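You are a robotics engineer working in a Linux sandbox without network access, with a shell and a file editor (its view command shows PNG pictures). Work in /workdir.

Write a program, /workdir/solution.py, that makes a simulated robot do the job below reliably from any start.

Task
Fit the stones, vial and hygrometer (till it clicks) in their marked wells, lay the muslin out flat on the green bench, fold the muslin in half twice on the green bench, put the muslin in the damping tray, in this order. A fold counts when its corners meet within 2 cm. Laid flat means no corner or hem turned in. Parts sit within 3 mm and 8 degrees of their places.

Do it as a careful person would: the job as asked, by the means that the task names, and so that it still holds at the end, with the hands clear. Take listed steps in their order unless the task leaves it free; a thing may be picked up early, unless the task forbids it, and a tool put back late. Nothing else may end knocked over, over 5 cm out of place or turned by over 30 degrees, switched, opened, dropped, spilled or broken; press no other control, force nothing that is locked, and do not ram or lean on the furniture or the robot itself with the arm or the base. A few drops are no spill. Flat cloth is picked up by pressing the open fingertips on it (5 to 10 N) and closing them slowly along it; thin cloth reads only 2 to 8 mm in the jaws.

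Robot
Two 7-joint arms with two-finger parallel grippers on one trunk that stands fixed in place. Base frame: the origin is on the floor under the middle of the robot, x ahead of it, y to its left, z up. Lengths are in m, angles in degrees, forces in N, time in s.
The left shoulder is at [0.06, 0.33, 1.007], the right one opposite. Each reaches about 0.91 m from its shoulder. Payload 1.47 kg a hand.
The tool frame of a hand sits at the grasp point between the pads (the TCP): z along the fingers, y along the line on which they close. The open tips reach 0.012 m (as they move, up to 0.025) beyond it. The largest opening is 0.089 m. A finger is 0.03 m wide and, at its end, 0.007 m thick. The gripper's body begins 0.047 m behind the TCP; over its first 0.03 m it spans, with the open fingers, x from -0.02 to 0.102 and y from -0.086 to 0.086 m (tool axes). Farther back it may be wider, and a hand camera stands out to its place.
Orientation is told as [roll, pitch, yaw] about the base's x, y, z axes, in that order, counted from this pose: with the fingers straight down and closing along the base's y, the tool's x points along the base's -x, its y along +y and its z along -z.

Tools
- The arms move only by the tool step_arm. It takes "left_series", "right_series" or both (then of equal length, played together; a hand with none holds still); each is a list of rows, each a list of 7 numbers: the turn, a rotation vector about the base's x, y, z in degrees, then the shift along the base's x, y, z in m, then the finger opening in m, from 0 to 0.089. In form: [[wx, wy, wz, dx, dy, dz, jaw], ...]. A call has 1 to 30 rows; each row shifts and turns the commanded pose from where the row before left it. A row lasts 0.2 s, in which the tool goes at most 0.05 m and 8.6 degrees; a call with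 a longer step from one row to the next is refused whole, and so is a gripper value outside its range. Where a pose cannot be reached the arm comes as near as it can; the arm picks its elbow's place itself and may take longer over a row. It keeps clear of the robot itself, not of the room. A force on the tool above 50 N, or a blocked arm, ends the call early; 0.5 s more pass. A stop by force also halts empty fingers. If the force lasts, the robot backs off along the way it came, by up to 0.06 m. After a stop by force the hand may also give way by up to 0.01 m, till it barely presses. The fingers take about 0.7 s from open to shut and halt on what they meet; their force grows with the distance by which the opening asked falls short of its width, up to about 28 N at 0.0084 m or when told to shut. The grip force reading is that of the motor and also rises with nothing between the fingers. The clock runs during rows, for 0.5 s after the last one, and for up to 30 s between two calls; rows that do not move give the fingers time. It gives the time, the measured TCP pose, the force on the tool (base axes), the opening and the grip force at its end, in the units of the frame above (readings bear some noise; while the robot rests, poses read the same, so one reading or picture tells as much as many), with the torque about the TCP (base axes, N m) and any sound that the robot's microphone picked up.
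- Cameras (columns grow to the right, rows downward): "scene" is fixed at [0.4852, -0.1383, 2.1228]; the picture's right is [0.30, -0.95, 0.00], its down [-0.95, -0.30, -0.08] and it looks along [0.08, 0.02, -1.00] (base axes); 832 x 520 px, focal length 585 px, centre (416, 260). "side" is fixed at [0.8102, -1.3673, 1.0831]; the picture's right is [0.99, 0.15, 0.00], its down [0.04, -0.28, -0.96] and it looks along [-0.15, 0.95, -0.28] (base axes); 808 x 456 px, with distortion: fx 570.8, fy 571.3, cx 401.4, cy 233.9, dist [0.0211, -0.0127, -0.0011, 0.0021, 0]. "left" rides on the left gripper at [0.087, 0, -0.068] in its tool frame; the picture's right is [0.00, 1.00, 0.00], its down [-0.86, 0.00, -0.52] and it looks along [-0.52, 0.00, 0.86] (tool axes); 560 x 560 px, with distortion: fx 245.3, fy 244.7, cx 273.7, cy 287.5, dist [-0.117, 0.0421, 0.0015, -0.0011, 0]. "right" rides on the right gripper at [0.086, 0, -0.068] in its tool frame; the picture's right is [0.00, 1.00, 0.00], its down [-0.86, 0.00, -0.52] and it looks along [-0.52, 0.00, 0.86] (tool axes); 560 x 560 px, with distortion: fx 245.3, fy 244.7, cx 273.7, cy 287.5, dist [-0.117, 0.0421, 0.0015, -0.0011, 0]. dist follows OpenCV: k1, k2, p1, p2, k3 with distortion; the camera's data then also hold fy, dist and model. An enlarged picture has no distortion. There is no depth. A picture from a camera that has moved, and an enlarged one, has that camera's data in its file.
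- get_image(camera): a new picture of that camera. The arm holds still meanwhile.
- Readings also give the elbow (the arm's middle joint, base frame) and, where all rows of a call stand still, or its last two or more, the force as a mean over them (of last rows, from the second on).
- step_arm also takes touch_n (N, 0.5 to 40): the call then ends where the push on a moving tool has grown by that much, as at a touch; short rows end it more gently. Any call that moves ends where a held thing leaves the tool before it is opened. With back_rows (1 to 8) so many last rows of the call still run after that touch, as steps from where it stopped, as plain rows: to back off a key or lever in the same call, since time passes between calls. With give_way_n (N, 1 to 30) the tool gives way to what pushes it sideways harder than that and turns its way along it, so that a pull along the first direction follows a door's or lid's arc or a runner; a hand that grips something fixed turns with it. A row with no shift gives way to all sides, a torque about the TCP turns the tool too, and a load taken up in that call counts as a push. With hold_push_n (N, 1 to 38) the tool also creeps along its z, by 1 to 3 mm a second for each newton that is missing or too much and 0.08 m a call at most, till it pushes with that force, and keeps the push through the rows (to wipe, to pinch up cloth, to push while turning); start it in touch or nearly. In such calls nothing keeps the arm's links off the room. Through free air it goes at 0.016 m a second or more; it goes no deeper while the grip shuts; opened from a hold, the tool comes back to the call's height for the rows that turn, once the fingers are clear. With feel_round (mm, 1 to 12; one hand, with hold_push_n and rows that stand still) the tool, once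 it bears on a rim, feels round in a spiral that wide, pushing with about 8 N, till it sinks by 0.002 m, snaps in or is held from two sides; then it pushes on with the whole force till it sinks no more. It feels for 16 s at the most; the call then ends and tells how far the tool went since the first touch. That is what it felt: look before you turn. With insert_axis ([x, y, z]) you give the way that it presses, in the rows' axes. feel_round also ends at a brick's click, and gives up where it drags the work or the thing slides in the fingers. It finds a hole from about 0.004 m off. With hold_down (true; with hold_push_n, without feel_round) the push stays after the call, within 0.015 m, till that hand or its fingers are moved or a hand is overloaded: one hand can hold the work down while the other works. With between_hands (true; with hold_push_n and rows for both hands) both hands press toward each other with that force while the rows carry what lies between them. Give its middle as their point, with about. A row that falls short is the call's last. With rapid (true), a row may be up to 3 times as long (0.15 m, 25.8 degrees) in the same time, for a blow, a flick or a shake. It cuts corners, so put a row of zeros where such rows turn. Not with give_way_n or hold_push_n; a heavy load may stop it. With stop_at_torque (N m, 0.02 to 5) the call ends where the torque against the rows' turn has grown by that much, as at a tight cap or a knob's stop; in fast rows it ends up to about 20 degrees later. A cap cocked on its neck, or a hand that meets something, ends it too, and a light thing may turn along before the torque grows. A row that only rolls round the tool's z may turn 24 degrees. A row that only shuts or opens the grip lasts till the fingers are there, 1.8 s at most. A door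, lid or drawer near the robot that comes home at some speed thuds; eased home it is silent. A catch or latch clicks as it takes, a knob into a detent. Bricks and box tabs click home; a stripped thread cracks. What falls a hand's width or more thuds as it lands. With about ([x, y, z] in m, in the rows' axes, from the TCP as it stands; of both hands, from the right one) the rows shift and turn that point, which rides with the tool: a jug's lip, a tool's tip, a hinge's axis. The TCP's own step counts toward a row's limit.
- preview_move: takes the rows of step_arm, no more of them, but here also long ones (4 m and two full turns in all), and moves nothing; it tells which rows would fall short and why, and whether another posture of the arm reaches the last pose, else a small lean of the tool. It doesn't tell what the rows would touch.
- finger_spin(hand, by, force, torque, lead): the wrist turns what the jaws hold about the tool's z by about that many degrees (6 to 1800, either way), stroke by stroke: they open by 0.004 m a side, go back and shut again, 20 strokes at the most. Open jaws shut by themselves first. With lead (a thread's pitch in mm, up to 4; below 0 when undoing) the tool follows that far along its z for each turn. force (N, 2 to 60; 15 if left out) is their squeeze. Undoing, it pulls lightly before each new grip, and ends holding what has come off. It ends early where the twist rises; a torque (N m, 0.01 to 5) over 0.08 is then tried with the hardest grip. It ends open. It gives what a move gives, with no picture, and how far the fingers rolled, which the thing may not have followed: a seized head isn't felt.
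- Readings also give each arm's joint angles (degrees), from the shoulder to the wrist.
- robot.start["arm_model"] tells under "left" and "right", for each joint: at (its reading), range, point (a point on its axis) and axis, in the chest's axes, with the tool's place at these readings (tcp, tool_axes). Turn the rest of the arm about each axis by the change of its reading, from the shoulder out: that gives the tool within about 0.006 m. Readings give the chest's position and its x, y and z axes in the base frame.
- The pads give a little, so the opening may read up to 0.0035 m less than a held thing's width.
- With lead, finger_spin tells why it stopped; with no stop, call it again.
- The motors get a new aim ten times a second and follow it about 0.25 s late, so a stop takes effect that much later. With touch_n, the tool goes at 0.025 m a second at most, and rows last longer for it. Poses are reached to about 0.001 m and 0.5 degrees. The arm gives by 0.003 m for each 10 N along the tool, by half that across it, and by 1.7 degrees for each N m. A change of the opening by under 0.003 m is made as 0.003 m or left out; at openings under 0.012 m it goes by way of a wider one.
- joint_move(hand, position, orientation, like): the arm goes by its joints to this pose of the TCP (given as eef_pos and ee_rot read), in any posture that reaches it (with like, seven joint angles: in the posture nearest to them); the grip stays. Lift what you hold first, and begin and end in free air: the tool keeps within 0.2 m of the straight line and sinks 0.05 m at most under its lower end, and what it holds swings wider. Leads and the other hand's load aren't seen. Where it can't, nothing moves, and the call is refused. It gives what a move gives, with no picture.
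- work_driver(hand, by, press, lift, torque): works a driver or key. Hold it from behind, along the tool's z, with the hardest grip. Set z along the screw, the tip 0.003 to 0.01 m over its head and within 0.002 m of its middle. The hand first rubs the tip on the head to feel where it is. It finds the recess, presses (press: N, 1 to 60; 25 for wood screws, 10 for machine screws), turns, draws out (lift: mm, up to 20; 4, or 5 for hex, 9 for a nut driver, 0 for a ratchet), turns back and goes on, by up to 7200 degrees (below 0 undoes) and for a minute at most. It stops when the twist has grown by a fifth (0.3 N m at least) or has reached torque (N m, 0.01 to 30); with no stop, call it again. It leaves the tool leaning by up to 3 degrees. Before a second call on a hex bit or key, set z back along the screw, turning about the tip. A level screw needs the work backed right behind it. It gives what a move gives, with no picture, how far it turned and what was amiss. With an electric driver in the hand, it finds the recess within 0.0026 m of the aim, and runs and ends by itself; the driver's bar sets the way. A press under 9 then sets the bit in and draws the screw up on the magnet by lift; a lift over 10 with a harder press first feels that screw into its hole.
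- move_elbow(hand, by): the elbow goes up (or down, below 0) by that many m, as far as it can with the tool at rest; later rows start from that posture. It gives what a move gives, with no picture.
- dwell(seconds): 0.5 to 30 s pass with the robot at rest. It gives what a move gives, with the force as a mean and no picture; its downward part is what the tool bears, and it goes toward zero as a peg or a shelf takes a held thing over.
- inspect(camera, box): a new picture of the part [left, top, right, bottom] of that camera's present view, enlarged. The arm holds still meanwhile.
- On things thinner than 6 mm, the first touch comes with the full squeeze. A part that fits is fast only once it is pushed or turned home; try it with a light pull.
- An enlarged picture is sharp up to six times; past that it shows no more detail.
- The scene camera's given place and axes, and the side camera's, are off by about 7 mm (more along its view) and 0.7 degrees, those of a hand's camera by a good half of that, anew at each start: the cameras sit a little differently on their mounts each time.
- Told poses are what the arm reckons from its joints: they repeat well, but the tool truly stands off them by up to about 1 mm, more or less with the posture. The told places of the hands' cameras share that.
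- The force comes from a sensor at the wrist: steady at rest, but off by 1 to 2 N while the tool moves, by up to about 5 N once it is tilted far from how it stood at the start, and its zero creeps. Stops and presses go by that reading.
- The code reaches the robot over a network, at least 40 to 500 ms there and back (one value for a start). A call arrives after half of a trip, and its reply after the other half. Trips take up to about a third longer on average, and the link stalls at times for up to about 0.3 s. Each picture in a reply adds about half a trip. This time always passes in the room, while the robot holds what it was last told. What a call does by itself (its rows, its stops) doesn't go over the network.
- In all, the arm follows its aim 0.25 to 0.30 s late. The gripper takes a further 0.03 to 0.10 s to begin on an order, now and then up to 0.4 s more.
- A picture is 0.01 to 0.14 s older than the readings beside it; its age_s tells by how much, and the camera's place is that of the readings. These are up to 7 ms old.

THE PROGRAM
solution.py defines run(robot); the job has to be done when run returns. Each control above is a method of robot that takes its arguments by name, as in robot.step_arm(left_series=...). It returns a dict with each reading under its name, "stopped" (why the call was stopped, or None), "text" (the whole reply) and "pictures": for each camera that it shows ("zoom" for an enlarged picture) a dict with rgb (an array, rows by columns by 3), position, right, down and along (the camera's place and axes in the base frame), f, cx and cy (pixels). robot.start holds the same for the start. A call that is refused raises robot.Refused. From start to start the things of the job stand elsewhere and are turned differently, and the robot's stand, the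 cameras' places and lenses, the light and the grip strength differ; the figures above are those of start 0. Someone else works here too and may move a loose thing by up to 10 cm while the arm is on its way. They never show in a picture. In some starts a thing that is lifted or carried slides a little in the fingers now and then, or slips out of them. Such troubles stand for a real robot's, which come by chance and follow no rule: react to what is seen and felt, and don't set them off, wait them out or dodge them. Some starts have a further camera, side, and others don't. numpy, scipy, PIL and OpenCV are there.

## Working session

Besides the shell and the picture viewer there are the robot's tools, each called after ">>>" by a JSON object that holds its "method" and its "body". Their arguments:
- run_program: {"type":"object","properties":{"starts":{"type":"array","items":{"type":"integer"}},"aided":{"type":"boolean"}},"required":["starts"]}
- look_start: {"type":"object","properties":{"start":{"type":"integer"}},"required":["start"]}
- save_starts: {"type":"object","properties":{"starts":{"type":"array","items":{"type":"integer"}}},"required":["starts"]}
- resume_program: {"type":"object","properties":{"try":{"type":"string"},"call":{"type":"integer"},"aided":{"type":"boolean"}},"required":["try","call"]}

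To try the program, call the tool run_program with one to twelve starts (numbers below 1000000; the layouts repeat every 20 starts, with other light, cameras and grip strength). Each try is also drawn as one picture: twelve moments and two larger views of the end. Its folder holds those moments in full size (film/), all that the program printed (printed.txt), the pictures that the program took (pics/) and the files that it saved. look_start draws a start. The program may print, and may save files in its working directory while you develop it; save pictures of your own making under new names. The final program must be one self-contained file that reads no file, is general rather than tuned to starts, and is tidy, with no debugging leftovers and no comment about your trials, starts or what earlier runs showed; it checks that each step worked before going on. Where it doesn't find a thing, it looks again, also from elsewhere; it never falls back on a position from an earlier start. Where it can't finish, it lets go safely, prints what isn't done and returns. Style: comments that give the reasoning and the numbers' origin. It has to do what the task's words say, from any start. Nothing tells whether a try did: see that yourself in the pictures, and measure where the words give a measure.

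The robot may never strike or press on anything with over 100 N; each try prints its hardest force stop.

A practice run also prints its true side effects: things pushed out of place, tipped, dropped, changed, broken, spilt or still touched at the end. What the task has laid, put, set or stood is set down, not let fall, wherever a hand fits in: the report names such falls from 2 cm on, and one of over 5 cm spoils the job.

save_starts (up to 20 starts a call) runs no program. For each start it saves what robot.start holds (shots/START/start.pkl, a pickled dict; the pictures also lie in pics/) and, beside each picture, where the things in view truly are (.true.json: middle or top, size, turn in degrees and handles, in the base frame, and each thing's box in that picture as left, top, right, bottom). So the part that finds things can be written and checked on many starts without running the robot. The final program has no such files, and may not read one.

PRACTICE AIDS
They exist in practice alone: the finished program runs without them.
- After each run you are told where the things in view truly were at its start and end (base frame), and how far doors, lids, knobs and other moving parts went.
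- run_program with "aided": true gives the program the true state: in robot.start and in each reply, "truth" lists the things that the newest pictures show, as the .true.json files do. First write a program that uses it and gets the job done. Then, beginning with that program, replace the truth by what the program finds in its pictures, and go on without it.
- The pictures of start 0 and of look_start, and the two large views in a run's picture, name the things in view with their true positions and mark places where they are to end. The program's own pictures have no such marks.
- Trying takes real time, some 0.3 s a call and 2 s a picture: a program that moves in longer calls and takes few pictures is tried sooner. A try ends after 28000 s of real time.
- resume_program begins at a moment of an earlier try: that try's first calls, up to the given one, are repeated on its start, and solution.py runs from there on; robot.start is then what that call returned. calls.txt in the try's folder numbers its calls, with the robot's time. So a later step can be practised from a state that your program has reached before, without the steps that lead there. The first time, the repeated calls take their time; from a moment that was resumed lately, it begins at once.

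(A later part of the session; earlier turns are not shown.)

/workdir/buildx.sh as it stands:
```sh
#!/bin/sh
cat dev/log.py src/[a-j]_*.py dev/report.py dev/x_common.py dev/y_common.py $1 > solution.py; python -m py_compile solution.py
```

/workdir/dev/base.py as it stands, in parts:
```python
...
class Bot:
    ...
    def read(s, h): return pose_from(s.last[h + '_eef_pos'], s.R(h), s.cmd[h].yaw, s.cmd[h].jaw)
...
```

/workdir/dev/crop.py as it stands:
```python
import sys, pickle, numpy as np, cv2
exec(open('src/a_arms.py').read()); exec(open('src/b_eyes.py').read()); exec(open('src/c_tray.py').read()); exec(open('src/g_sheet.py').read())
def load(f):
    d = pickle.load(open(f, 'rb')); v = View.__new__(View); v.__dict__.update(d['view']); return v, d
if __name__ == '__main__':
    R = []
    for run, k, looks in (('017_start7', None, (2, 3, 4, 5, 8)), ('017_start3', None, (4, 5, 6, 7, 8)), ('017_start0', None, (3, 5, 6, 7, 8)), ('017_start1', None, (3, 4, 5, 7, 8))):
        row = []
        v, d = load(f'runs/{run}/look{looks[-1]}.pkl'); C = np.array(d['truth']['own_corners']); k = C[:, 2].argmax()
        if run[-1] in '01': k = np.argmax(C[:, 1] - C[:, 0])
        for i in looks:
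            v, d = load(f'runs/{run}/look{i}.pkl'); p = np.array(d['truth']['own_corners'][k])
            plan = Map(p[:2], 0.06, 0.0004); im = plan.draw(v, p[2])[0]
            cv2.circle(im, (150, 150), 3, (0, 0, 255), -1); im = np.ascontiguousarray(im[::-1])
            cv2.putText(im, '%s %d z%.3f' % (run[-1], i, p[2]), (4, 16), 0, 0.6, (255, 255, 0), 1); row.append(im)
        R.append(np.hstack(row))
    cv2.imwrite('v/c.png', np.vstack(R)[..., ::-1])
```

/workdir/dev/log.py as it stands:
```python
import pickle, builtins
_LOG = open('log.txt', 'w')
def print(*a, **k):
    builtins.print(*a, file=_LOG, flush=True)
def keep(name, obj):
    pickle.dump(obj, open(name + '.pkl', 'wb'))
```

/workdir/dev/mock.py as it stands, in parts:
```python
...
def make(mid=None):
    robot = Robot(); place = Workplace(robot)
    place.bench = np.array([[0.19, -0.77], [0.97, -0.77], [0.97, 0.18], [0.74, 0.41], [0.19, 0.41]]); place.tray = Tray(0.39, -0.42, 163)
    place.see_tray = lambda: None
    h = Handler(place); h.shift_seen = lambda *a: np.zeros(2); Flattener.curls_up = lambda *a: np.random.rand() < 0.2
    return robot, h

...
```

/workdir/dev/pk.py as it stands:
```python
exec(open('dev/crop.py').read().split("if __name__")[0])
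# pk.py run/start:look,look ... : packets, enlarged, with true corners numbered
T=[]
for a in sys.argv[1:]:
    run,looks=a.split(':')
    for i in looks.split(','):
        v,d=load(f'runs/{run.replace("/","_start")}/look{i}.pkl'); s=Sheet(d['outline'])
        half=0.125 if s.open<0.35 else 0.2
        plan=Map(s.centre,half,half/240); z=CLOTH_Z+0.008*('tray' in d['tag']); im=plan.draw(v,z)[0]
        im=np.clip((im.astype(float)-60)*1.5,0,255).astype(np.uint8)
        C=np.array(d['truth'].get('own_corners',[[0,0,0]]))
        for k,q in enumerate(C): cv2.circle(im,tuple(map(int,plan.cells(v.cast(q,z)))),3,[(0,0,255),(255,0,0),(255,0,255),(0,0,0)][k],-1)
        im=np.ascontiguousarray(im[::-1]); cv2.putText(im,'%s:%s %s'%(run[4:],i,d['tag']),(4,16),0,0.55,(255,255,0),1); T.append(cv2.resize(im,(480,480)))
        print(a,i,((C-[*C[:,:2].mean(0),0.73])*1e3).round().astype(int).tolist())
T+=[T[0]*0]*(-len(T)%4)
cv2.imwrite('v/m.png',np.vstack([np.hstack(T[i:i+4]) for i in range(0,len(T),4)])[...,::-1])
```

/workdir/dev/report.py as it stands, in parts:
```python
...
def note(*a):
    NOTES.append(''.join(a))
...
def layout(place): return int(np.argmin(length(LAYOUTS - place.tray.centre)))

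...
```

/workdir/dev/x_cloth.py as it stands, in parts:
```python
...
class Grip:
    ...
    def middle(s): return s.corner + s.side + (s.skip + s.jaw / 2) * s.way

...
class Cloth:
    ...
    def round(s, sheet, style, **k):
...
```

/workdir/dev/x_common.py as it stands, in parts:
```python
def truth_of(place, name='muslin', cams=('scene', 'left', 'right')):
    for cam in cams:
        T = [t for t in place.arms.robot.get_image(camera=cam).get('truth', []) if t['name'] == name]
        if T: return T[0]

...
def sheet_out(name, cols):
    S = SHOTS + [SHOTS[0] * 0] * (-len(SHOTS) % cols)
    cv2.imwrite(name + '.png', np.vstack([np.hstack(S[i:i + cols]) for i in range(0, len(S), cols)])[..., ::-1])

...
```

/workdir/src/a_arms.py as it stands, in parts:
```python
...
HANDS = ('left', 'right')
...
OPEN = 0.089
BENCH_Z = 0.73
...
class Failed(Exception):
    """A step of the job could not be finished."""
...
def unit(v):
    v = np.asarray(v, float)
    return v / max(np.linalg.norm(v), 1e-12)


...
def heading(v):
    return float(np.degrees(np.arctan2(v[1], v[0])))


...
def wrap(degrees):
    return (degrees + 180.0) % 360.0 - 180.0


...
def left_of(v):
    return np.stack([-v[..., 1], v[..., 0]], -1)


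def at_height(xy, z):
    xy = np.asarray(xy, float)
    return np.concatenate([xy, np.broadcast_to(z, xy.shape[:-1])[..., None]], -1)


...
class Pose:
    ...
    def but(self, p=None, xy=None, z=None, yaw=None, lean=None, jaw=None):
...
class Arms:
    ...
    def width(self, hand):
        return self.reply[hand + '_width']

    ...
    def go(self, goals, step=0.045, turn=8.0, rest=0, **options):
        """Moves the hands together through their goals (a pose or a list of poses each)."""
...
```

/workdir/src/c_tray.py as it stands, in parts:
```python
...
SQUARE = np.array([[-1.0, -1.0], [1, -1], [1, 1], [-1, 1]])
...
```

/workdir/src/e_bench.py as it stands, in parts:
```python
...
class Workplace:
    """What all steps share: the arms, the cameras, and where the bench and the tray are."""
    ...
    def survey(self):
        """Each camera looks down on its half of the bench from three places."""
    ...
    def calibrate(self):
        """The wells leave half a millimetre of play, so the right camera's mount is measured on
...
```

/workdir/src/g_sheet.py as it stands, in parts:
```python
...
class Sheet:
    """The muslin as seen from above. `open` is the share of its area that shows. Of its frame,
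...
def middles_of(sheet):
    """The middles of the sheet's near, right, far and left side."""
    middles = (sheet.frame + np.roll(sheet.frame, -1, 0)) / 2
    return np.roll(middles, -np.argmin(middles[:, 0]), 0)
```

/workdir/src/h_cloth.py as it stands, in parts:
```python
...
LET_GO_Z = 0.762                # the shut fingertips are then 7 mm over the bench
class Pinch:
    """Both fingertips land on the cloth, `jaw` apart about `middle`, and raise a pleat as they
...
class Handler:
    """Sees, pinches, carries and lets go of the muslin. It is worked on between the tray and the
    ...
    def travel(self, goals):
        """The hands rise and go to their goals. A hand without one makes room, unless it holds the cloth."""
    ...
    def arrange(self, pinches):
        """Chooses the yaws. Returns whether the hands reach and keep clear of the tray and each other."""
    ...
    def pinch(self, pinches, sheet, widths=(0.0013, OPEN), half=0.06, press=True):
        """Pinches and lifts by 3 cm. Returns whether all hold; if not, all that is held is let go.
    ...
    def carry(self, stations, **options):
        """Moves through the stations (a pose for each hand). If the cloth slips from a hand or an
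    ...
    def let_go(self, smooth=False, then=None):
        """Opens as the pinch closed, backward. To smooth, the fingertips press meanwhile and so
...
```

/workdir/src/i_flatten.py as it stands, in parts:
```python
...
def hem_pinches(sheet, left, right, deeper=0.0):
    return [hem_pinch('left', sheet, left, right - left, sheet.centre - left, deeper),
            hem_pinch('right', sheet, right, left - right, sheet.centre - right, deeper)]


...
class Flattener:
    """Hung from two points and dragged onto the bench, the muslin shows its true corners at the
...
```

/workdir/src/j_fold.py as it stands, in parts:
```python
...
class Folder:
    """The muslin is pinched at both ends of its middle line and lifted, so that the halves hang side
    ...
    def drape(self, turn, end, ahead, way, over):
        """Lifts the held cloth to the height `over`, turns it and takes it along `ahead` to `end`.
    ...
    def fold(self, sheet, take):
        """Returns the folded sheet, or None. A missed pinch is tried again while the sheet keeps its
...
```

View /workdir/v/m.png

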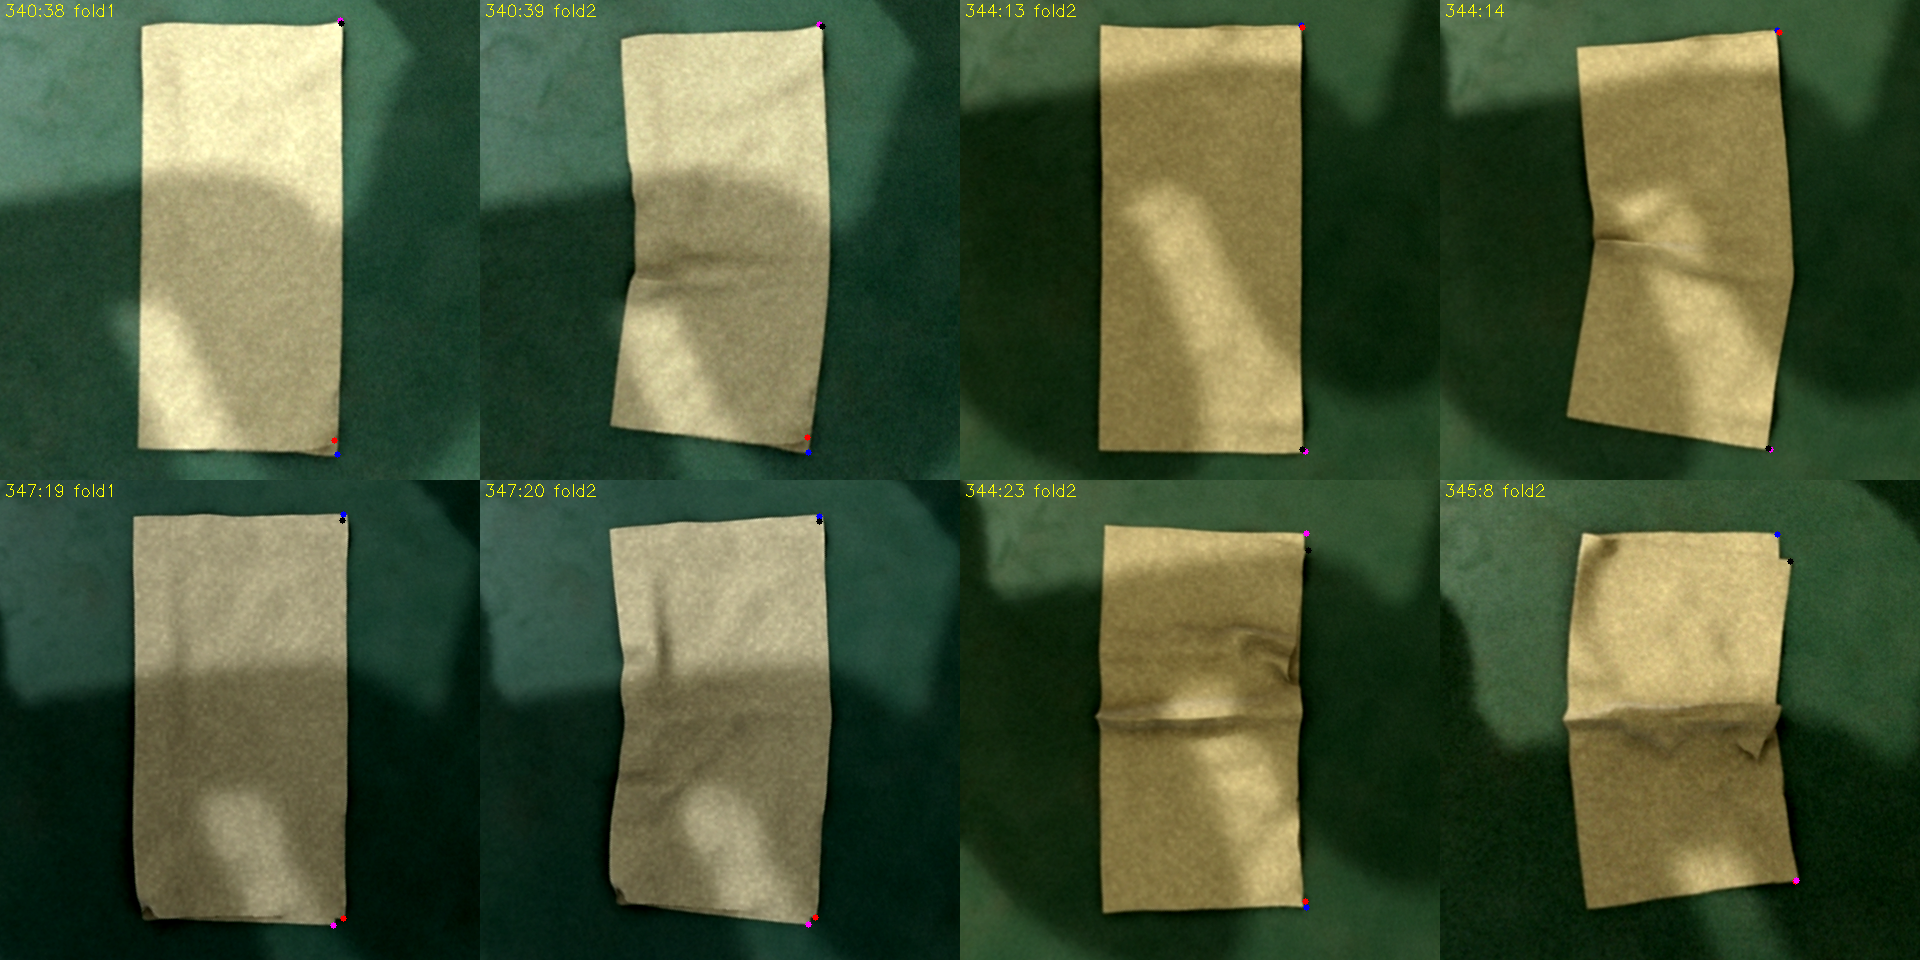

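```bash
cd /workdir; python dev/pk.py 046/342:8,9,10 046/350:17,18,19 046/348:7,8,9 046/349:9,10,11 046/346:26,27,28 039/335:10,11,12 039/327:7,8,9 039/325:18,19,20 | cut -d' ' -f1- ; cat dev/x_common.py
```

```text
046/342:8,9,10 8 [[-7, -170, 1], [1, 166, 1], [4, 169, 1], [3, -164, 1]]
046/342:8,9,10 9 [[11, -2, 4], [0, -8, 2], [-11, 6, 1], [-1, 3, 3]]
046/342:8,9,10 10 [[10, -1, 12], [2, -6, 10], [-8, 5, 8], [-4, 2, 11]]
046/350:17,18,19 17 [[-1, 179, 9], [-1, 169, 11], [1, -176, 6], [1, -173, 1]]
046/350:17,18,19 18 [[11, 2, 1], [-10, -4, 1], [-1, 3, 7], [1, 0, 4]]
046/350:17,18,19 19 [[8, 2, 8], [-2, 2, 8], [-6, -2, 16], [-1, -2, 11]]
046/348:7,8,9 7 [[3, -171, 2], [0, 163, 1], [-5, 171, 1], [1, -164, 1]]
046/348:7,8,9 8 [[1, 2, 6], [-11, 4, 1], [5, -2, 1], [4, -4, 2]]
046/348:7,8,9 9 [[-4, 1, 13], [-6, 1, 8], [6, 0, 9], [4, -1, 10]]
046/349:9,10,11 9 [[0, -179, 4], [1, -171, 7], [1, 177, 7], [-3, 172, 1]]
046/349:9,10,11 10 [[6, 1, 5], [-4, 1, 10], [-8, 5, 1], [5, -7, 3]]
046/349:9,10,11 11 [[2, 4, 12], [-4, -4, 17], [-5, -2, 8], [8, 1, 10]]
046/346:26,27,28 26 [[-1, -176, 2], [0, -178, 1], [1, 180, 1], [-2, 173, 2]]
046/346:26,27,28 27 [[1, -3, 2], [6, -4, 1], [2, 5, 1], [-10, 2, 1]]
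046/346:26,27,28 28 [[-2, -2, 18], [6, -1, 16], [1, 2, 17], [-5, 2, 16]]
039/335:10,11,12 10 [[1, -178, 2], [0, -177, 1], [-3, 177, 3], [1, 178, 4]]
039/335:10,11,12 11 [[0, 6, 2], [2, 2, 1], [2, -3, 1], [-5, -5, 1]]
039/335:10,11,12 12 [[-3, 3, 9], [2, 1, 9], [2, -2, 8], [0, -2, 8]]
039/327:7,8,9 7 [[1, 165, 1], [1, -167, 2], [1, -168, 1], [-2, 169, 1]]
039/327:7,8,9 8 [[-12, 3, 1], [-2, 0, 4], [7, 1, 2], [6, -3, 1]]
039/327:7,8,9 9 [[-5, 4, 8], [-4, 2, 11], [5, -3, 9], [5, -4, 8]]
039/325:18,19,20 18 [[1, 169, 1], [-2, -162, 7], [0, -171, 1], [1, 165, 1]]
039/325:18,19,20 19 [[-10, 4, 1], [-3, -1, 12], [5, -1, 1], [6, -3, 1]]
039/325:18,19,20 20 [[-4, 4, 8], [-5, 0, 18], [5, -1, 9], [6, -3, 8]]

def truth_of(place, name='muslin', cams=('scene', 'left', 'right')):
    for cam in cams:
        T = [t for t in place.arms.robot.get_image(camera=cam).get('truth', []) if t['name'] == name]
        if T: return T[0]

def quick_setup(robot):
    """skips survey and calibration; bench and tray from the truth"""
    place = Workplace(robot); arms, eyes = place.arms, place.eyes
    T = {}
    for c in ('scene', 'left', 'right'):
        for t in robot.get_image(camera=c)['truth']: T.setdefault(t['name'], t)
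    x, y, _ = T['green bench']['top']
    place.bench = np.array([[x - .39, y - .59], [x + .39, y - .59], [x + .39, y + .36], [x + .16, y + .59], [x - .39, y + .59]])
    tr = T['damping tray']; place.tray = Tray(*tr['centre'][:2], tr['yaw'])
    arms.go({hand: arms.cmd[hand].but(z=max(0.95, arms.cmd[hand].z), jaw=OPEN) for hand in HANDS})
    arms.go({hand: Pose([0.42, s * 0.27, 1.05], 180, jaw=OPEN) for hand, s in zip(HANDS, (1, -1))})
    for h in HANDS: eyes.mount_by_fingers(h, [eyes.look(h)])
    return place

SHOTS = []
def shot(place, hand, tag, half=0.055, point=None):
    arms = place.arms
    point = arms.point(hand, np.array([0, 0, 0.015])) if point is None else point
    v = place.eyes.zoom(hand, point, half)
    im = cv2.resize(v.rgb, (250, 250), interpolation=cv2.INTER_AREA)
    cv2.putText(im, tag, (3, 14), 0, 0.5, (255, 255, 0), 1)
    SHOTS.append(im); return v
def sheet_out(name, cols):
    S = SHOTS + [SHOTS[0] * 0] * (-len(SHOTS) % cols)
    cv2.imwrite(name + '.png', np.vstack([np.hstack(S[i:i + cols]) for i in range(0, len(S), cols)])[..., ::-1])

def hem_at(place, hand, p, into, span=0.03):
    v = place.eyes.zoom(hand, at_height(p, CLOTH_Z), 0.06)
    plan = Map(p, 0.06, 0.0005); m = cloth_mask(place, plan, v)
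    t = np.arange(-span, span, 0.0005)
    vals = sample(m.astype(float), plan.cells(p + t[:, None] * into))
    return p + t[np.argmax(vals > 0.5)] * into

def joints(arms): print('   J', arms.reply['left_joint angles'], arms.reply['right_joint angles'])

LAYOUTS = np.array([[0.473, -0.455], [0.417, -0.452], [0.374, -0.443], [0.383, -0.423], [0.398, -0.531], [0.411, -0.387], [0.469, -0.233], [0.39, -0.42], [0.374, -0.465], [0.467, -0.307], [0.421, -0.522], [0.342, -0.477], [0.431, -0.475], [0.435, -0.273], [0.369, -0.479], [0.499, -0.283], [0.413, -0.336], [0.5, -0.389], [0.449, -0.397], [0.474, -0.303]])
def layout(place): return int(np.argmin(length(LAYOUTS - place.tray.centre)))
```

```bash
cd /workdir; cat > dev/z5.py <<'E'

def true_corners(place):
    return np.array(truth_of(place, cams=('right', 'left', 'scene'))['own_corners'])

def lay_anew(self, strip):
    handler, arms = self.handler, self.arms
    left, right = sorted(strip.frame[np.argsort(strip.frame[:, 0])[:2]], key=lambda p: -p[1])
    pinches = hem_pinches(strip, left, right, deeper=0.003)
    if not (handler.arrange(pinches) and handler.pinch(pinches, strip)):
        return None
    touch, line = BENCH_Z + strip.size[0].mean(), unit(left - right)
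    if not handler.carry([{hand: arms.cmd[hand].but(z=touch + 0.045) for hand in HANDS}], step=0.03):
        return None
    def spread(by): return {hand: arms.cmd[hand].but(xy=arms.cmd[hand].xy + side * by * line) for hand, side in zip(HANDS, (1, -1))}
    arms.go(spread(0.045), step=0.005, touch_n=2.5); arms.go(spread(-0.003))
    end, ahead = np.array([handler.near + 0.135, handler.middle]), np.array([-1.0, 0])
    way = [(0.29, touch + 0.01, 0), (0.15, touch - 0.02, 0), (0.02, 0.778, 0), (0, LET_GO_Z, 0)]
    if not self.drape(wrap(90 - heading(line)), end, ahead, way, touch + 0.045):
        return None
    handler.let_go(smooth=True, then={hand: np.array([0, side * 0.015]) for hand, side in zip(HANDS, (1, -1))})
    handler.expected = end + [0.07, 0]
    note('anew')
    return handler.look()

RS = [(0, 0.018, 0.045), (0, 0.018, 0.06), (20, 0.032, 0.05)]
LS = [(0.03, 0.035, 0.06, 0.0), (0.03, 0.035, 0.085, 0.007), (0.07, 0.05, 0.08, 0.015), (0.05, 0.07, 0.08, 0.015)]

def trial(place, handler, strip, r, l):
    arms = place.arms; mm = lambda a: (np.asarray(a) * 1e3).round().astype(int).tolist()
    (lean, offset, jaw), (lift, draw, wide, higher) = RS[r], LS[l]
    near, right, far, left = middles_of(strip); line = unit(far - near); across = left_of(line)
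    first = Pinch('right', near + offset * line, across, jaw, draw=False, lean=lean * line)
    second = Pinch('left', far - 0.028 * line, across, wide, draw=False, lean=-15 * line)
    planned = first.middle.copy()
    if not (handler.arrange([first]) and handler.arrange([second])):
        print('NOARRANGE'); return False
    first.yaw = second.yaw = 180 + heading(line); second.floor += higher
    C0 = true_corners(place); order = np.lexsort((C0[:, 2], C0[:, 1] < strip.centre[1])); handler.misses = 0
    def moved(): 
        C = true_corners(place); return mm(((C - C0)[:, :2] @ across * -np.sign((C0[:, :2] - strip.centre) @ across))[order])
    ok = handler.pinch([first], strip, (0.0005, OPEN), half=0.12)
    wr = arms.width('right')
    if not ok:
        print('TRIAL R%d L%d right miss' % (r, l)); return False
    pose = arms.cmd['right']; first.lean = 20 * line
    back = draw + 0.008 * (lean == 0)
    ok = handler.carry([{'right': pose.but(xy=pose.xy - back * line, z=pose.z + lift - 0.03, lean=20 * line)}], step=0.01)
    if not ok:
        print('TRIAL R%d L%d right lost' % (r, l), wr); return False
    second.middle += first.middle - planned - (draw + 0.1 * (lift - 0.03)) * line
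    m1 = moved()
    handler.travel({'left': [second.pose(0.14).but(jaw=OPEN), second.pose(0.06).but(jaw=OPEN)]})
    target = at_height(second.middle, 0.745)
    shot(place, 'left', 'R%d L%d %.1f' % (r, l, wr * 1e3), 0.085, target)
    handler.misses = 0
    ok = handler.pinch([second], None, (-1, OPEN), press=False)
    wl = arms.width('left'); m2 = moved()
    shot(place, 'left', '%.1f %s' % (wl * 1e3, m2), 0.085, target); sheet_out('views', 8)
    print('TRIAL R%d L%d' % (r, l), 'w', wr, arms.width('right'), wl, arms.width('left'), 'z', mm(C0[order, 2] - 0.73), 'drawn', m1, m2, 'size', mm(strip.size.ravel()))
    return True

def run(robot):
    import traceback
    try:
        place = Workplace(robot); place.survey(); place.calibrate(); arms = place.arms
        k = layout(place); handler = Handler(place); flattener, folder = Flattener(handler), Folder(handler)
        look = handler.look
        class Enough(Exception): pass
        def look2():
            sheet = look()
            if sheet.open > 0.91 and sheet.dent < 0.02 and sheet.gaps.max() < 0.04: raise Enough(sheet)
            if arms.reply['time'] > 620: raise Failed('time')
            return sheet
        handler.look = look2
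        try: flattener.run(range(40))
        except Enough as e: sheet = e.args[0]
        handler.look = look
        note('fold1'); strip = folder.fold(sheet, folder.take_sheet)
        n = 0
        while strip is not None and arms.reply['time'] < 800 and 0.42 < strip.open < 0.6:
            trial(place, handler, strip, (k + n) % 3, (k + n) % 4); n += 1
            handler.let_go(smooth=True); handler.expected = strip.centre; note('undone')
            strip = handler.look(); handler.misses = 0
            if arms.reply['time'] > 770: break
            strip = lay_anew(folder, strip) or handler.look()
    except Exception:
        print(traceback.format_exc())
E
./buildx.sh dev/z5.py && cat > /tmp/m5.py <<'E'
import sys; sys.argv=['x','runs/none']
exec(open('dev/mock.py').read().split('for DEEP')[0])
robot,h=make(); F=Folder(h); place=h.place
Q=np.array([0.5,0.1])+np.array([0.085,0.178])*SQUARE
h.look=lambda: Sheet(np.array([p for a,b in zip(Q,np.roll(Q,-1,0)) for p in np.linspace(a,b,170)]))
true_corners=lambda place: np.c_[Q,[0.73]*4]
shot=lambda *a: None; sheet_out=lambda *a: None
for n in range(12):
    trial(place,h,h.look(),n%3,n%4); h.let_go(smooth=True); lay_anew(F,h.look())
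builtins.print(robot.short); builtins.print(open('log.txt').read()[-1500:])
E
python /tmp/m5.py
```

```text
[]
 touch
   TEXT ['']
   TEXT ['']
   widths [0.004] [[0.433, 0.1]] [180]
   TEXT ['']
   TEXT ['']
   TEXT ['']
   TEXT ['']
   TEXT ['']
   TEXT ['']
   widths [0.004] [[0.503, 0.1]] [180]
TRIAL R1 L2 w 0.004 0.004 0.004 0.004 z [0, 0, 0, 0] drawn [0, 0, 0, 0] [0, 0, 0, 0] size [170, 170, 356, 356]
   TEXT ['']
   STOP 0.0 touch
   TEXT ['']
   TEXT ['']
   TEXT ['']
   TEXT ['']
   TEXT ['']
   TEXT ['']
   STOP 0.0 touch
   TEXT ['']
   STOP 0.0 touch
   TEXT ['']
   TEXT ['']
   widths [0.004, 0.004] [[0.431, 0.249], [0.431, -0.049]] [180, 180]
   TEXT ['']
   TEXT ['']
   STOP 0.0 touch
   TEXT ['']
   TEXT ['']
   TEXT ['']
   TEXT ['']
   STOP 0.0 touch
   TEXT ['']
   STOP 0.0 touch
   TEXT ['']
   TEXT ['']
   TEXT ['']
   TEXT ['']
   TEXT ['']
   STOP 0.0 touch
   TEXT ['']
   TEXT ['']
   widths [0.004] [[0.447, 0.1]] [180]
   TEXT ['']
   TEXT ['']
   TEXT ['']
   TEXT ['']
   TEXT ['']
   TEXT ['']
   widths [0.004] [[0.485, 0.1]] [180]
TRIAL R2 L3 w 0.004 0.004 0.004 0.004 z [0, 0, 0, 0] drawn [0, 0, 0, 0] [0, 0, 0, 0] size [170, 170, 356, 356]
   TEXT ['']
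   STOP 0.0 touch
   TEXT ['']
   TEXT ['']
   TEXT ['']
   TEXT ['']
   TEXT ['']
   TEXT ['']
   STOP 0.0 touch
   TEXT ['']
   STOP 0.0 touch
   TEXT ['']
   TEXT ['']
   widths [0.004, 0.004] [[0.431, 0.249], [0.431, -0.049]] [180, 180]
   TEXT ['']
   TEXT ['']
   STOP 0.0 touch
   TEXT ['']
   TEXT ['']
   TEXT ['']
   TEXT ['']
   STOP 0.0 touch
   TEXT ['']
   STOP 0.0 touch
   TEXT ['']
   TEXT ['']
```

```bash
cd /workdir && ls && wc -l solution.py src/* && cat dev/z5.py
```

```text
__pycache__
build.sh
buildx.sh
dev
pics
runs
shots
solution.py
src
src_bak1
src_bak2
src_bak3
src_bak4
src_bak5
start0
v
  1916 solution.py
   241 src/a_arms.py
   181 src/b_eyes.py
   139 src/c_tray.py
    43 src/d_parts.py
   100 src/e_bench.py
   168 src/f_fit.py
   123 src/g_sheet.py
   238 src/h_cloth.py
   301 src/i_flatten.py
   175 src/j_fold.py
    41 src/k_run.py
  3666 total

def true_corners(place):
    return np.array(truth_of(place, cams=('right', 'left', 'scene'))['own_corners'])

def lay_anew(self, strip):
    handler, arms = self.handler, self.arms
    left, right = sorted(strip.frame[np.argsort(strip.frame[:, 0])[:2]], key=lambda p: -p[1])
    pinches = hem_pinches(strip, left, right, deeper=0.003)
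    if not (handler.arrange(pinches) and handler.pinch(pinches, strip)):
        return None
    touch, line = BENCH_Z + strip.size[0].mean(), unit(left - right)
    if not handler.carry([{hand: arms.cmd[hand].but(z=touch + 0.045) for hand in HANDS}], step=0.03):
        return None
    def spread(by): return {hand: arms.cmd[hand].but(xy=arms.cmd[hand].xy + side * by * line) for hand, side in zip(HANDS, (1, -1))}
    arms.go(spread(0.045), step=0.005, touch_n=2.5); arms.go(spread(-0.003))
    end, ahead = np.array([handler.near + 0.135, handler.middle]), np.array([-1.0, 0])
    way = [(0.29, touch + 0.01, 0), (0.15, touch - 0.02, 0), (0.02, 0.778, 0), (0, LET_GO_Z, 0)]
    if not self.drape(wrap(90 - heading(line)), end, ahead, way, touch + 0.045):
        return None
    handler.let_go(smooth=True, then={hand: np.array([0, side * 0.015]) for hand, side in zip(HANDS, (1, -1))})
    handler.expected = end + [0.07, 0]
    note('anew')
    return handler.look()

RS = [(0, 0.018, 0.045), (0, 0.018, 0.06), (20, 0.032, 0.05)]
LS = [(0.03, 0.035, 0.06, 0.0), (0.03, 0.035, 0.085, 0.007), (0.07, 0.05, 0.08, 0.015), (0.05, 0.07, 0.08, 0.015)]

def trial(place, handler, strip, r, l):
    arms = place.arms; mm = lambda a: (np.asarray(a) * 1e3).round().astype(int).tolist()
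    (lean, offset, jaw), (lift, draw, wide, higher) = RS[r], LS[l]
    near, right, far, left = middles_of(strip); line = unit(far - near); across = left_of(line)
    first = Pinch('right', near + offset * line, across, jaw, draw=False, lean=lean * line)
    second = Pinch('left', far - 0.028 * line, across, wide, draw=False, lean=-15 * line)
    planned = first.middle.copy()
    if not (handler.arrange([first]) and handler.arrange([second])):
        print('NOARRANGE'); return False
    first.yaw = second.yaw = 180 + heading(line); second.floor += higher
    C0 = true_corners(place); order = np.lexsort((C0[:, 2], C0[:, 1] < strip.centre[1])); handler.misses = 0
    def moved(): 
        C = true_corners(place); return mm(((C - C0)[:, :2] @ across * -np.sign((C0[:, :2] - strip.centre) @ across))[order])
    ok = handler.pinch([first], strip, (0.0005, OPEN), half=0.12)
    wr = arms.width('right')
    if not ok:
        print('TRIAL R%d L%d right miss' % (r, l)); return False
    pose = arms.cmd['right']; first.lean = 20 * line
    back = draw + 0.008 * (lean == 0)
    ok = handler.carry([{'right': pose.but(xy=pose.xy - back * line, z=pose.z + lift - 0.03, lean=20 * line)}], step=0.01)
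    if not ok:
        print('TRIAL R%d L%d right lost' % (r, l), wr); return False
    second.middle += first.middle - planned - (draw + 0.1 * (lift - 0.03)) * line
    m1 = moved()
    handler.travel({'left': [second.pose(0.14).but(jaw=OPEN), second.pose(0.06).but(jaw=OPEN)]})
    target = at_height(second.middle, 0.745)
    shot(place, 'left', 'R%d L%d %.1f' % (r, l, wr * 1e3), 0.085, target)
    handler.misses = 0
    ok = handler.pinch([second], None, (-1, OPEN), press=False)
    wl = arms.width('left'); m2 = moved()
    shot(place, 'left', '%.1f %s' % (wl * 1e3, m2), 0.085, target); sheet_out('views', 8)
    print('TRIAL R%d L%d' % (r, l), 'w', wr, arms.width('right'), wl, arms.width('left'), 'z', mm(C0[order, 2] - 0.73), 'drawn', m1, m2, 'size', mm(strip.size.ravel()))
    return True

def run(robot):
    import traceback
    try:
        place = Workplace(robot); place.survey(); place.calibrate(); arms = place.arms
        k = layout(place); handler = Handler(place); flattener, folder = Flattener(handler), Folder(handler)
        look = handler.look
        class Enough(Exception): pass
        def look2():
            sheet = look()
            if sheet.open > 0.91 and sheet.dent < 0.02 and sheet.gaps.max() < 0.04: raise Enough(sheet)
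            if arms.reply['time'] > 620: raise Failed('time')
            return sheet
        handler.look = look2
        try: flattener.run(range(40))
        except Enough as e: sheet = e.args[0]
        handler.look = look
        note('fold1'); strip = folder.fold(sheet, folder.take_sheet)
        n = 0
        while strip is not None and arms.reply['time'] < 800 and 0.42 < strip.open < 0.6:
            trial(place, handler, strip, (k + n) % 3, (k + n) % 4); n += 1
            handler.let_go(smooth=True); handler.expected = strip.centre; note('undone')
            strip = handler.look(); handler.misses = 0
            if arms.reply['time'] > 770: break
            strip = lay_anew(folder, strip) or handler.look()
    except Exception:
        print(traceback.format_exc())
```

```bash
cd /workdir && cat src/j_fold.py src/k_run.py
```

```text
# ---------------------------------------------------------------- folding the muslin

TWO_LAYERS = (0.00225, 0.007)   # what the jaws read on a pleat of two layers; one layer reads 0.002


class Folder:
    """The muslin is pinched at both ends of its middle line and lifted, so that the halves hang side
    by side with their corners together, and is then laid down doubled. No corner is touched."""

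    def __init__(self, handler):
        self.handler, self.arms, self.place = handler, handler.arms, handler.place
        self.tail = toward(45)          # the side on which the true corners lie

    def drape(self, turn, end, ahead, way, over):
        """Lifts the held cloth to the height `over`, turns it and takes it along `ahead` to `end`.
        The way's stations are (distance from the end, height, backward lean of the fingers)."""
        held = {p.hand: self.arms.cmd[p.hand].but(lean=p.lean) for p in self.handler.holding}
        middle, start = np.mean([pose.xy for pose in held.values()], 0), end - way[0][0] * ahead

        def station(xy, z, angle=turn, lean=0):
            rotation = toward(np.array([angle, angle + 90]))
            return {hand: Pose([*(xy + (pose.xy - middle) @ rotation), z], pose.yaw + angle, pose.lean @ rotation - lean * ahead)
                    for hand, pose in held.items()}

        parts = np.linspace(0, 1, 2 + int(abs(turn) / 15))
        aloft = [station(middle + part * (start - middle), over, part * turn) for part in parts]
        return (self.handler.carry(aloft + [station(start, way[0][1])], step=0.03, turn=6, rest=4)
                and self.handler.carry([station(end - back * ahead, z, lean=lean) for back, z, lean in way[1:]], step=0.025))

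    def lay_doubled(self, hanging):
        """Lays the hanging halves down toward the robot. Their hems meet the bench on a slope of 1 in 5,
        so that they trail and no corner buckles under. At the end the fingers lean back by 25 degrees,
        for the fold to fall onto its side. Returns the folded sheet as seen then, or None."""
        handler, cmd, touch = self.handler, self.arms.cmd, BENCH_Z + hanging
        end, ahead = np.array([handler.near + 0.12, handler.middle]), np.array([-1.0, 0])
        way = [(0.31, touch + 0.01, 0), (0.15, touch - 0.02, 0), (0.035, BENCH_Z + 0.05, 25), (0, BENCH_Z + 0.034, 25)]
        if not self.drape(wrap(90 - heading(cmd['left'].xy - cmd['right'].xy)), end, ahead, way, touch + 0.045):
            return None
        for pinch in handler.holding:
            # The finger that lies on the fold is the one to move.
            pinch.draw, pinch.way = True, pinch.way * np.sign(pinch.way_now(cmd[pinch.hand]) @ ahead)
        handler.let_go()
        handler.expected = end - hanging / 2 * ahead
        return handler.look()

    def take_sheet(self, sheet):
        """Pinches the middles of the side hems. Returns the length that will hang, or None."""
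        near, right, far, left = middles_of(sheet)
        line = unit(left - right)
        pinches = [Pinch(hand, xy, left_of(line), 0.045, draw=False)
                   for hand, xy in zip(HANDS, (left - 0.018 * line, right + 0.018 * line))]
        if self.handler.arrange(pinches) and self.handler.pinch(pinches, sheet):
            return length(far - near) / 2

    def take_strip(self, strip):
        """On two loose layers the fingers may slide the top one alone. So the right hand first lifts
        the folded edge, which raises a ridge in both, and the left hand takes that ridge's open end.
        The hands lean apart, to make room for the right one's camera."""
        near, right, far, left = middles_of(strip)
        line = unit(far - near)
        first = Pinch('right', near + 0.015 * line, left_of(line), 0.045, draw=False, lean=20 * line)
        second = Pinch('left', far - 0.028 * line, left_of(line), 0.06, draw=False, lean=-15 * line)
        planned = first.middle.copy()
        if not (self.handler.arrange([first]) and self.handler.arrange([second])):
            return None
        first.yaw = second.yaw = 180 + heading(line)
        if not self.handler.pinch([first], strip, TWO_LAYERS, half=0.12):
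            return None
        pose = self.arms.cmd['right']
        second.middle += first.middle - planned - 0.035 * line
        if (self.handler.carry([{'right': pose.but(xy=pose.xy - 0.035 * line)}], step=0.01)
                and self.handler.pinch([second], None, TWO_LAYERS, press=False)):
            return length(left - right) / 2

    def halved(self, sheet, size, shrunk=0.01):
        """Whether the sheet is the rectangle of this size. The fold's bulge adds 5 mm, and layers that
        miss each other by 2 cm add 10 mm more or leave a corner of its frame empty. A layer that is
        turned under or rumpled makes it smaller or uneven."""
        excess = sheet.size.T - np.sort(size)
        print('   excess', (excess * 1e3).round().tolist())  #DEV
        return -shrunk < excess.min() and max(excess.max(), sheet.gaps.max(), 2 * sheet.dent) < 0.016

    def fold(self, sheet, take):
        """Returns the folded sheet, or None. A missed pinch is tried again while the sheet keeps its
        shape, but for a pleat that was left in its middle, which the next pinch takes in."""
        first = sheet
        for _ in range(5):
            hanging = take(sheet)
            if hanging:
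                return self.lay_doubled(hanging)
            sheet = self.handler.look()
            if not first.open - 0.07 < sheet.open < first.open + 0.02 or sheet.gaps.max() > 0.016:
                return None
        return None

    def fold_twice(self, sheet):
        """Returns the muslin folded in four, or None if a fold didn't come out true."""
        near, right, far, left = middles_of(sheet)
        depth, width = SIDES if length(left - right) > length(far - near) else SIDES[::-1]
        self.tail = toward(45)
        note('fold1')  #DEV
        strip = self.fold(sheet, self.take_sheet)
        if strip is None or not self.halved(strip, [depth / 2, width]):
            return None
        note('fold2')  #DEV
        packet = self.fold(strip, self.take_strip)
        return packet if packet is not None and self.halved(packet, SIDES / 2) else None

    def way_to_bay(self, start, back):
        """Places for the hand, in along the bay's diagonal that comes from the far left, and the way
        in which the packet trails at each. It follows like a trailer 0.17 m long. Of many curves the
        one is taken that brings it in straightest, never pushes it and keeps it off the vial."""
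        tray = self.place.tray
        bay, vial = tray.xy(BAY_MIDDLE), tray.well(3)
        ahead = max(SQUARE @ tray.frame / 2 ** 0.5, key=lambda diagonal: diagonal @ toward(-120))

        def curve(run_up, *asides):
            # The packet's middle trails the pinch by 0.08 m, and its corners lie 0.12 m from there.
            posts = [start, *(bay + np.c_[[-run_up, -0.1, 0.02, 0.08], [*asides, 0]] @ [ahead, left_of(ahead)])]
            places = np.vstack([np.linspace(a, b, 11)[1:] for a, b in zip(posts, posts[1:])])
            moves, backs = np.diff(places, axis=0, prepend=[start]), [back]
            for move in moves:
                backs.append(unit(0.17 * backs[-1] - move))
            pushed = np.max(np.sum(moves * backs[:-1], 1) / length(moves))
            backs = np.array(backs[1:])
            to_vial = vial - places - 0.07 * backs
            clear = np.min(abs(np.sum(to_vial * backs, 1)) + abs(cross(to_vial, backs))) - 0.122 - 0.02
            inside = min(0.68 - length(places - SHOULDER['right'][:2]).max(), depth_in(self.place.bench, posts[1]) - 0.08)
            # Turning is best done on the bench, before the packet bears on the rim.
            swerve = abs(cross(backs[20:], backs[19:-1])).sum()
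            cost = (abs(cross(backs[-1], ahead)) + 0.2 * swerve + 0.2 * length(moves).sum()
                    + 2 * max(pushed - 0.1, 0) - 30 * min(clear, 0) - 10 * min(inside, 0))
            return cost, places, backs

        wide = np.linspace(-0.12, 0.12, 9)
        curves = itertools.starmap(curve, itertools.product((0.37, 0.3, 0.22), wide, wide * 2 / 3, wide[2:7] / 3))
        return min(curves, key=lambda found: found[0])[1:]

    def stow(self, packet):
        """Takes the packet by its nose, the corner where the folds meet, and tows it over the bench and
        the rim into the bay. If it hung free, its layers would fan out."""
        handler, arms = self.handler, self.arms
        self.place.see_tray()
        for _ in range(3):
            nose, _, tail, _ = np.roll(packet.frame, -np.argmin(packet.frame.sum(1)), 0)
            back = unit(tail - nose)
            # The outer finger lands on the bench, 3 mm lower than the inner one, and so gathers all layers.
            pinch = Pinch('right', nose + 0.02 * back, back, 0.05, lean=4 * back)
            if not handler.arrange([pinch]):
                return False
            pinch.yaw = heading(back) + 90
            if handler.pinch([pinch], packet, (TWO_LAYERS[0], OPEN)):
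                break
            packet = handler.look()
        else:
            return False
        pose = arms.cmd['right']
        places, backs = self.way_to_bay(pose.xy, back)
        # The fingertips go 0.06 m over the bench, and sink once the nose has crossed the rim.
        heights = BENCH_Z + tip_length(0) + np.interp(length(places - places[-1]), [0, 0.05, 0.18], [0.022, 0.04, 0.06])
        stations = [{'right': Pose([*xy, z], pose.yaw + wrap(heading(trail) - heading(back)))}
                    for xy, z, trail in zip(places, heights, backs)]
        if not handler.carry([{'right': pose.but(z=heights[0])}] + stations, step=0.016):
            return False
        pinch.floor, self.tail = BAY_Z, backs[-1]
        handler.let_go(smooth=True)
        note('tray')  #DEV
        self.place.see_tray()
        handler.expected = self.place.tray.xy(BAY_MIDDLE)
        packet = handler.look()
        bay = self.place.tray.xy(BAY_MIDDLE + BAY_HALF * SQUARE)
        print('   inside', round(min(depth_in(bay, p) for p in packet.outline), 3))  #DEV
        return min(depth_in(bay, p) for p in packet.outline) > -0.012 and self.halved(packet, SIDES / 2, shrunk=0.02)


# ---------------------------------------------------------------- the job

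STEPS = ('fit the stones, the vial and the hygrometer', 'lay the muslin out flat', 'fold it twice', 'put it in the tray')


def withdraw(arms):
    """Sets down whatever a hand still holds, and takes both hands up, clear of the work."""
    for hand in HANDS:
        if arms.width(hand) > arms.cmd[hand].jaw + 0.001:
            arms.touch_down(hand, BENCH_Z + tip_length(0), step=0.01)
            arms.go({hand: arms.cmd[hand].but(jaw=min(arms.width(hand) + 0.02, OPEN))}, rest=2)
    arms.go({hand: leaned(hand, pose.but(z=max(pose.z, 0.95))) for hand, pose in arms.cmd.items()})


def run(robot):
    place, done = Workplace(robot), 0
    try:
        place.survey()
        place.calibrate()
        print('layout', layout(place))  #DEV
        Fitter(place).run()
        place.see_tray()
        handler = Handler(place)
        flattener, folder, rounds = Flattener(handler), Folder(handler), iter(range(ROUNDS))
        while True:
            done = 1
            sheet = flattener.run(rounds)
            done = 2
            packet = folder.fold_twice(sheet)
            done = 3
            if packet is not None and folder.stow(packet):
                break
            # A fold that has not come out true, or has not stayed so, is made anew from the flat muslin.
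            done = 1
            flattener.unfold(folder.tail)
    except (Failed, robot.Refused) as reason:
        print(f'Stopped: {reason}. Not done: {"; ".join(STEPS[done:])}.')
    except Exception: import traceback; print(traceback.format_exc())  #DEV
    withdraw(place.arms)
```

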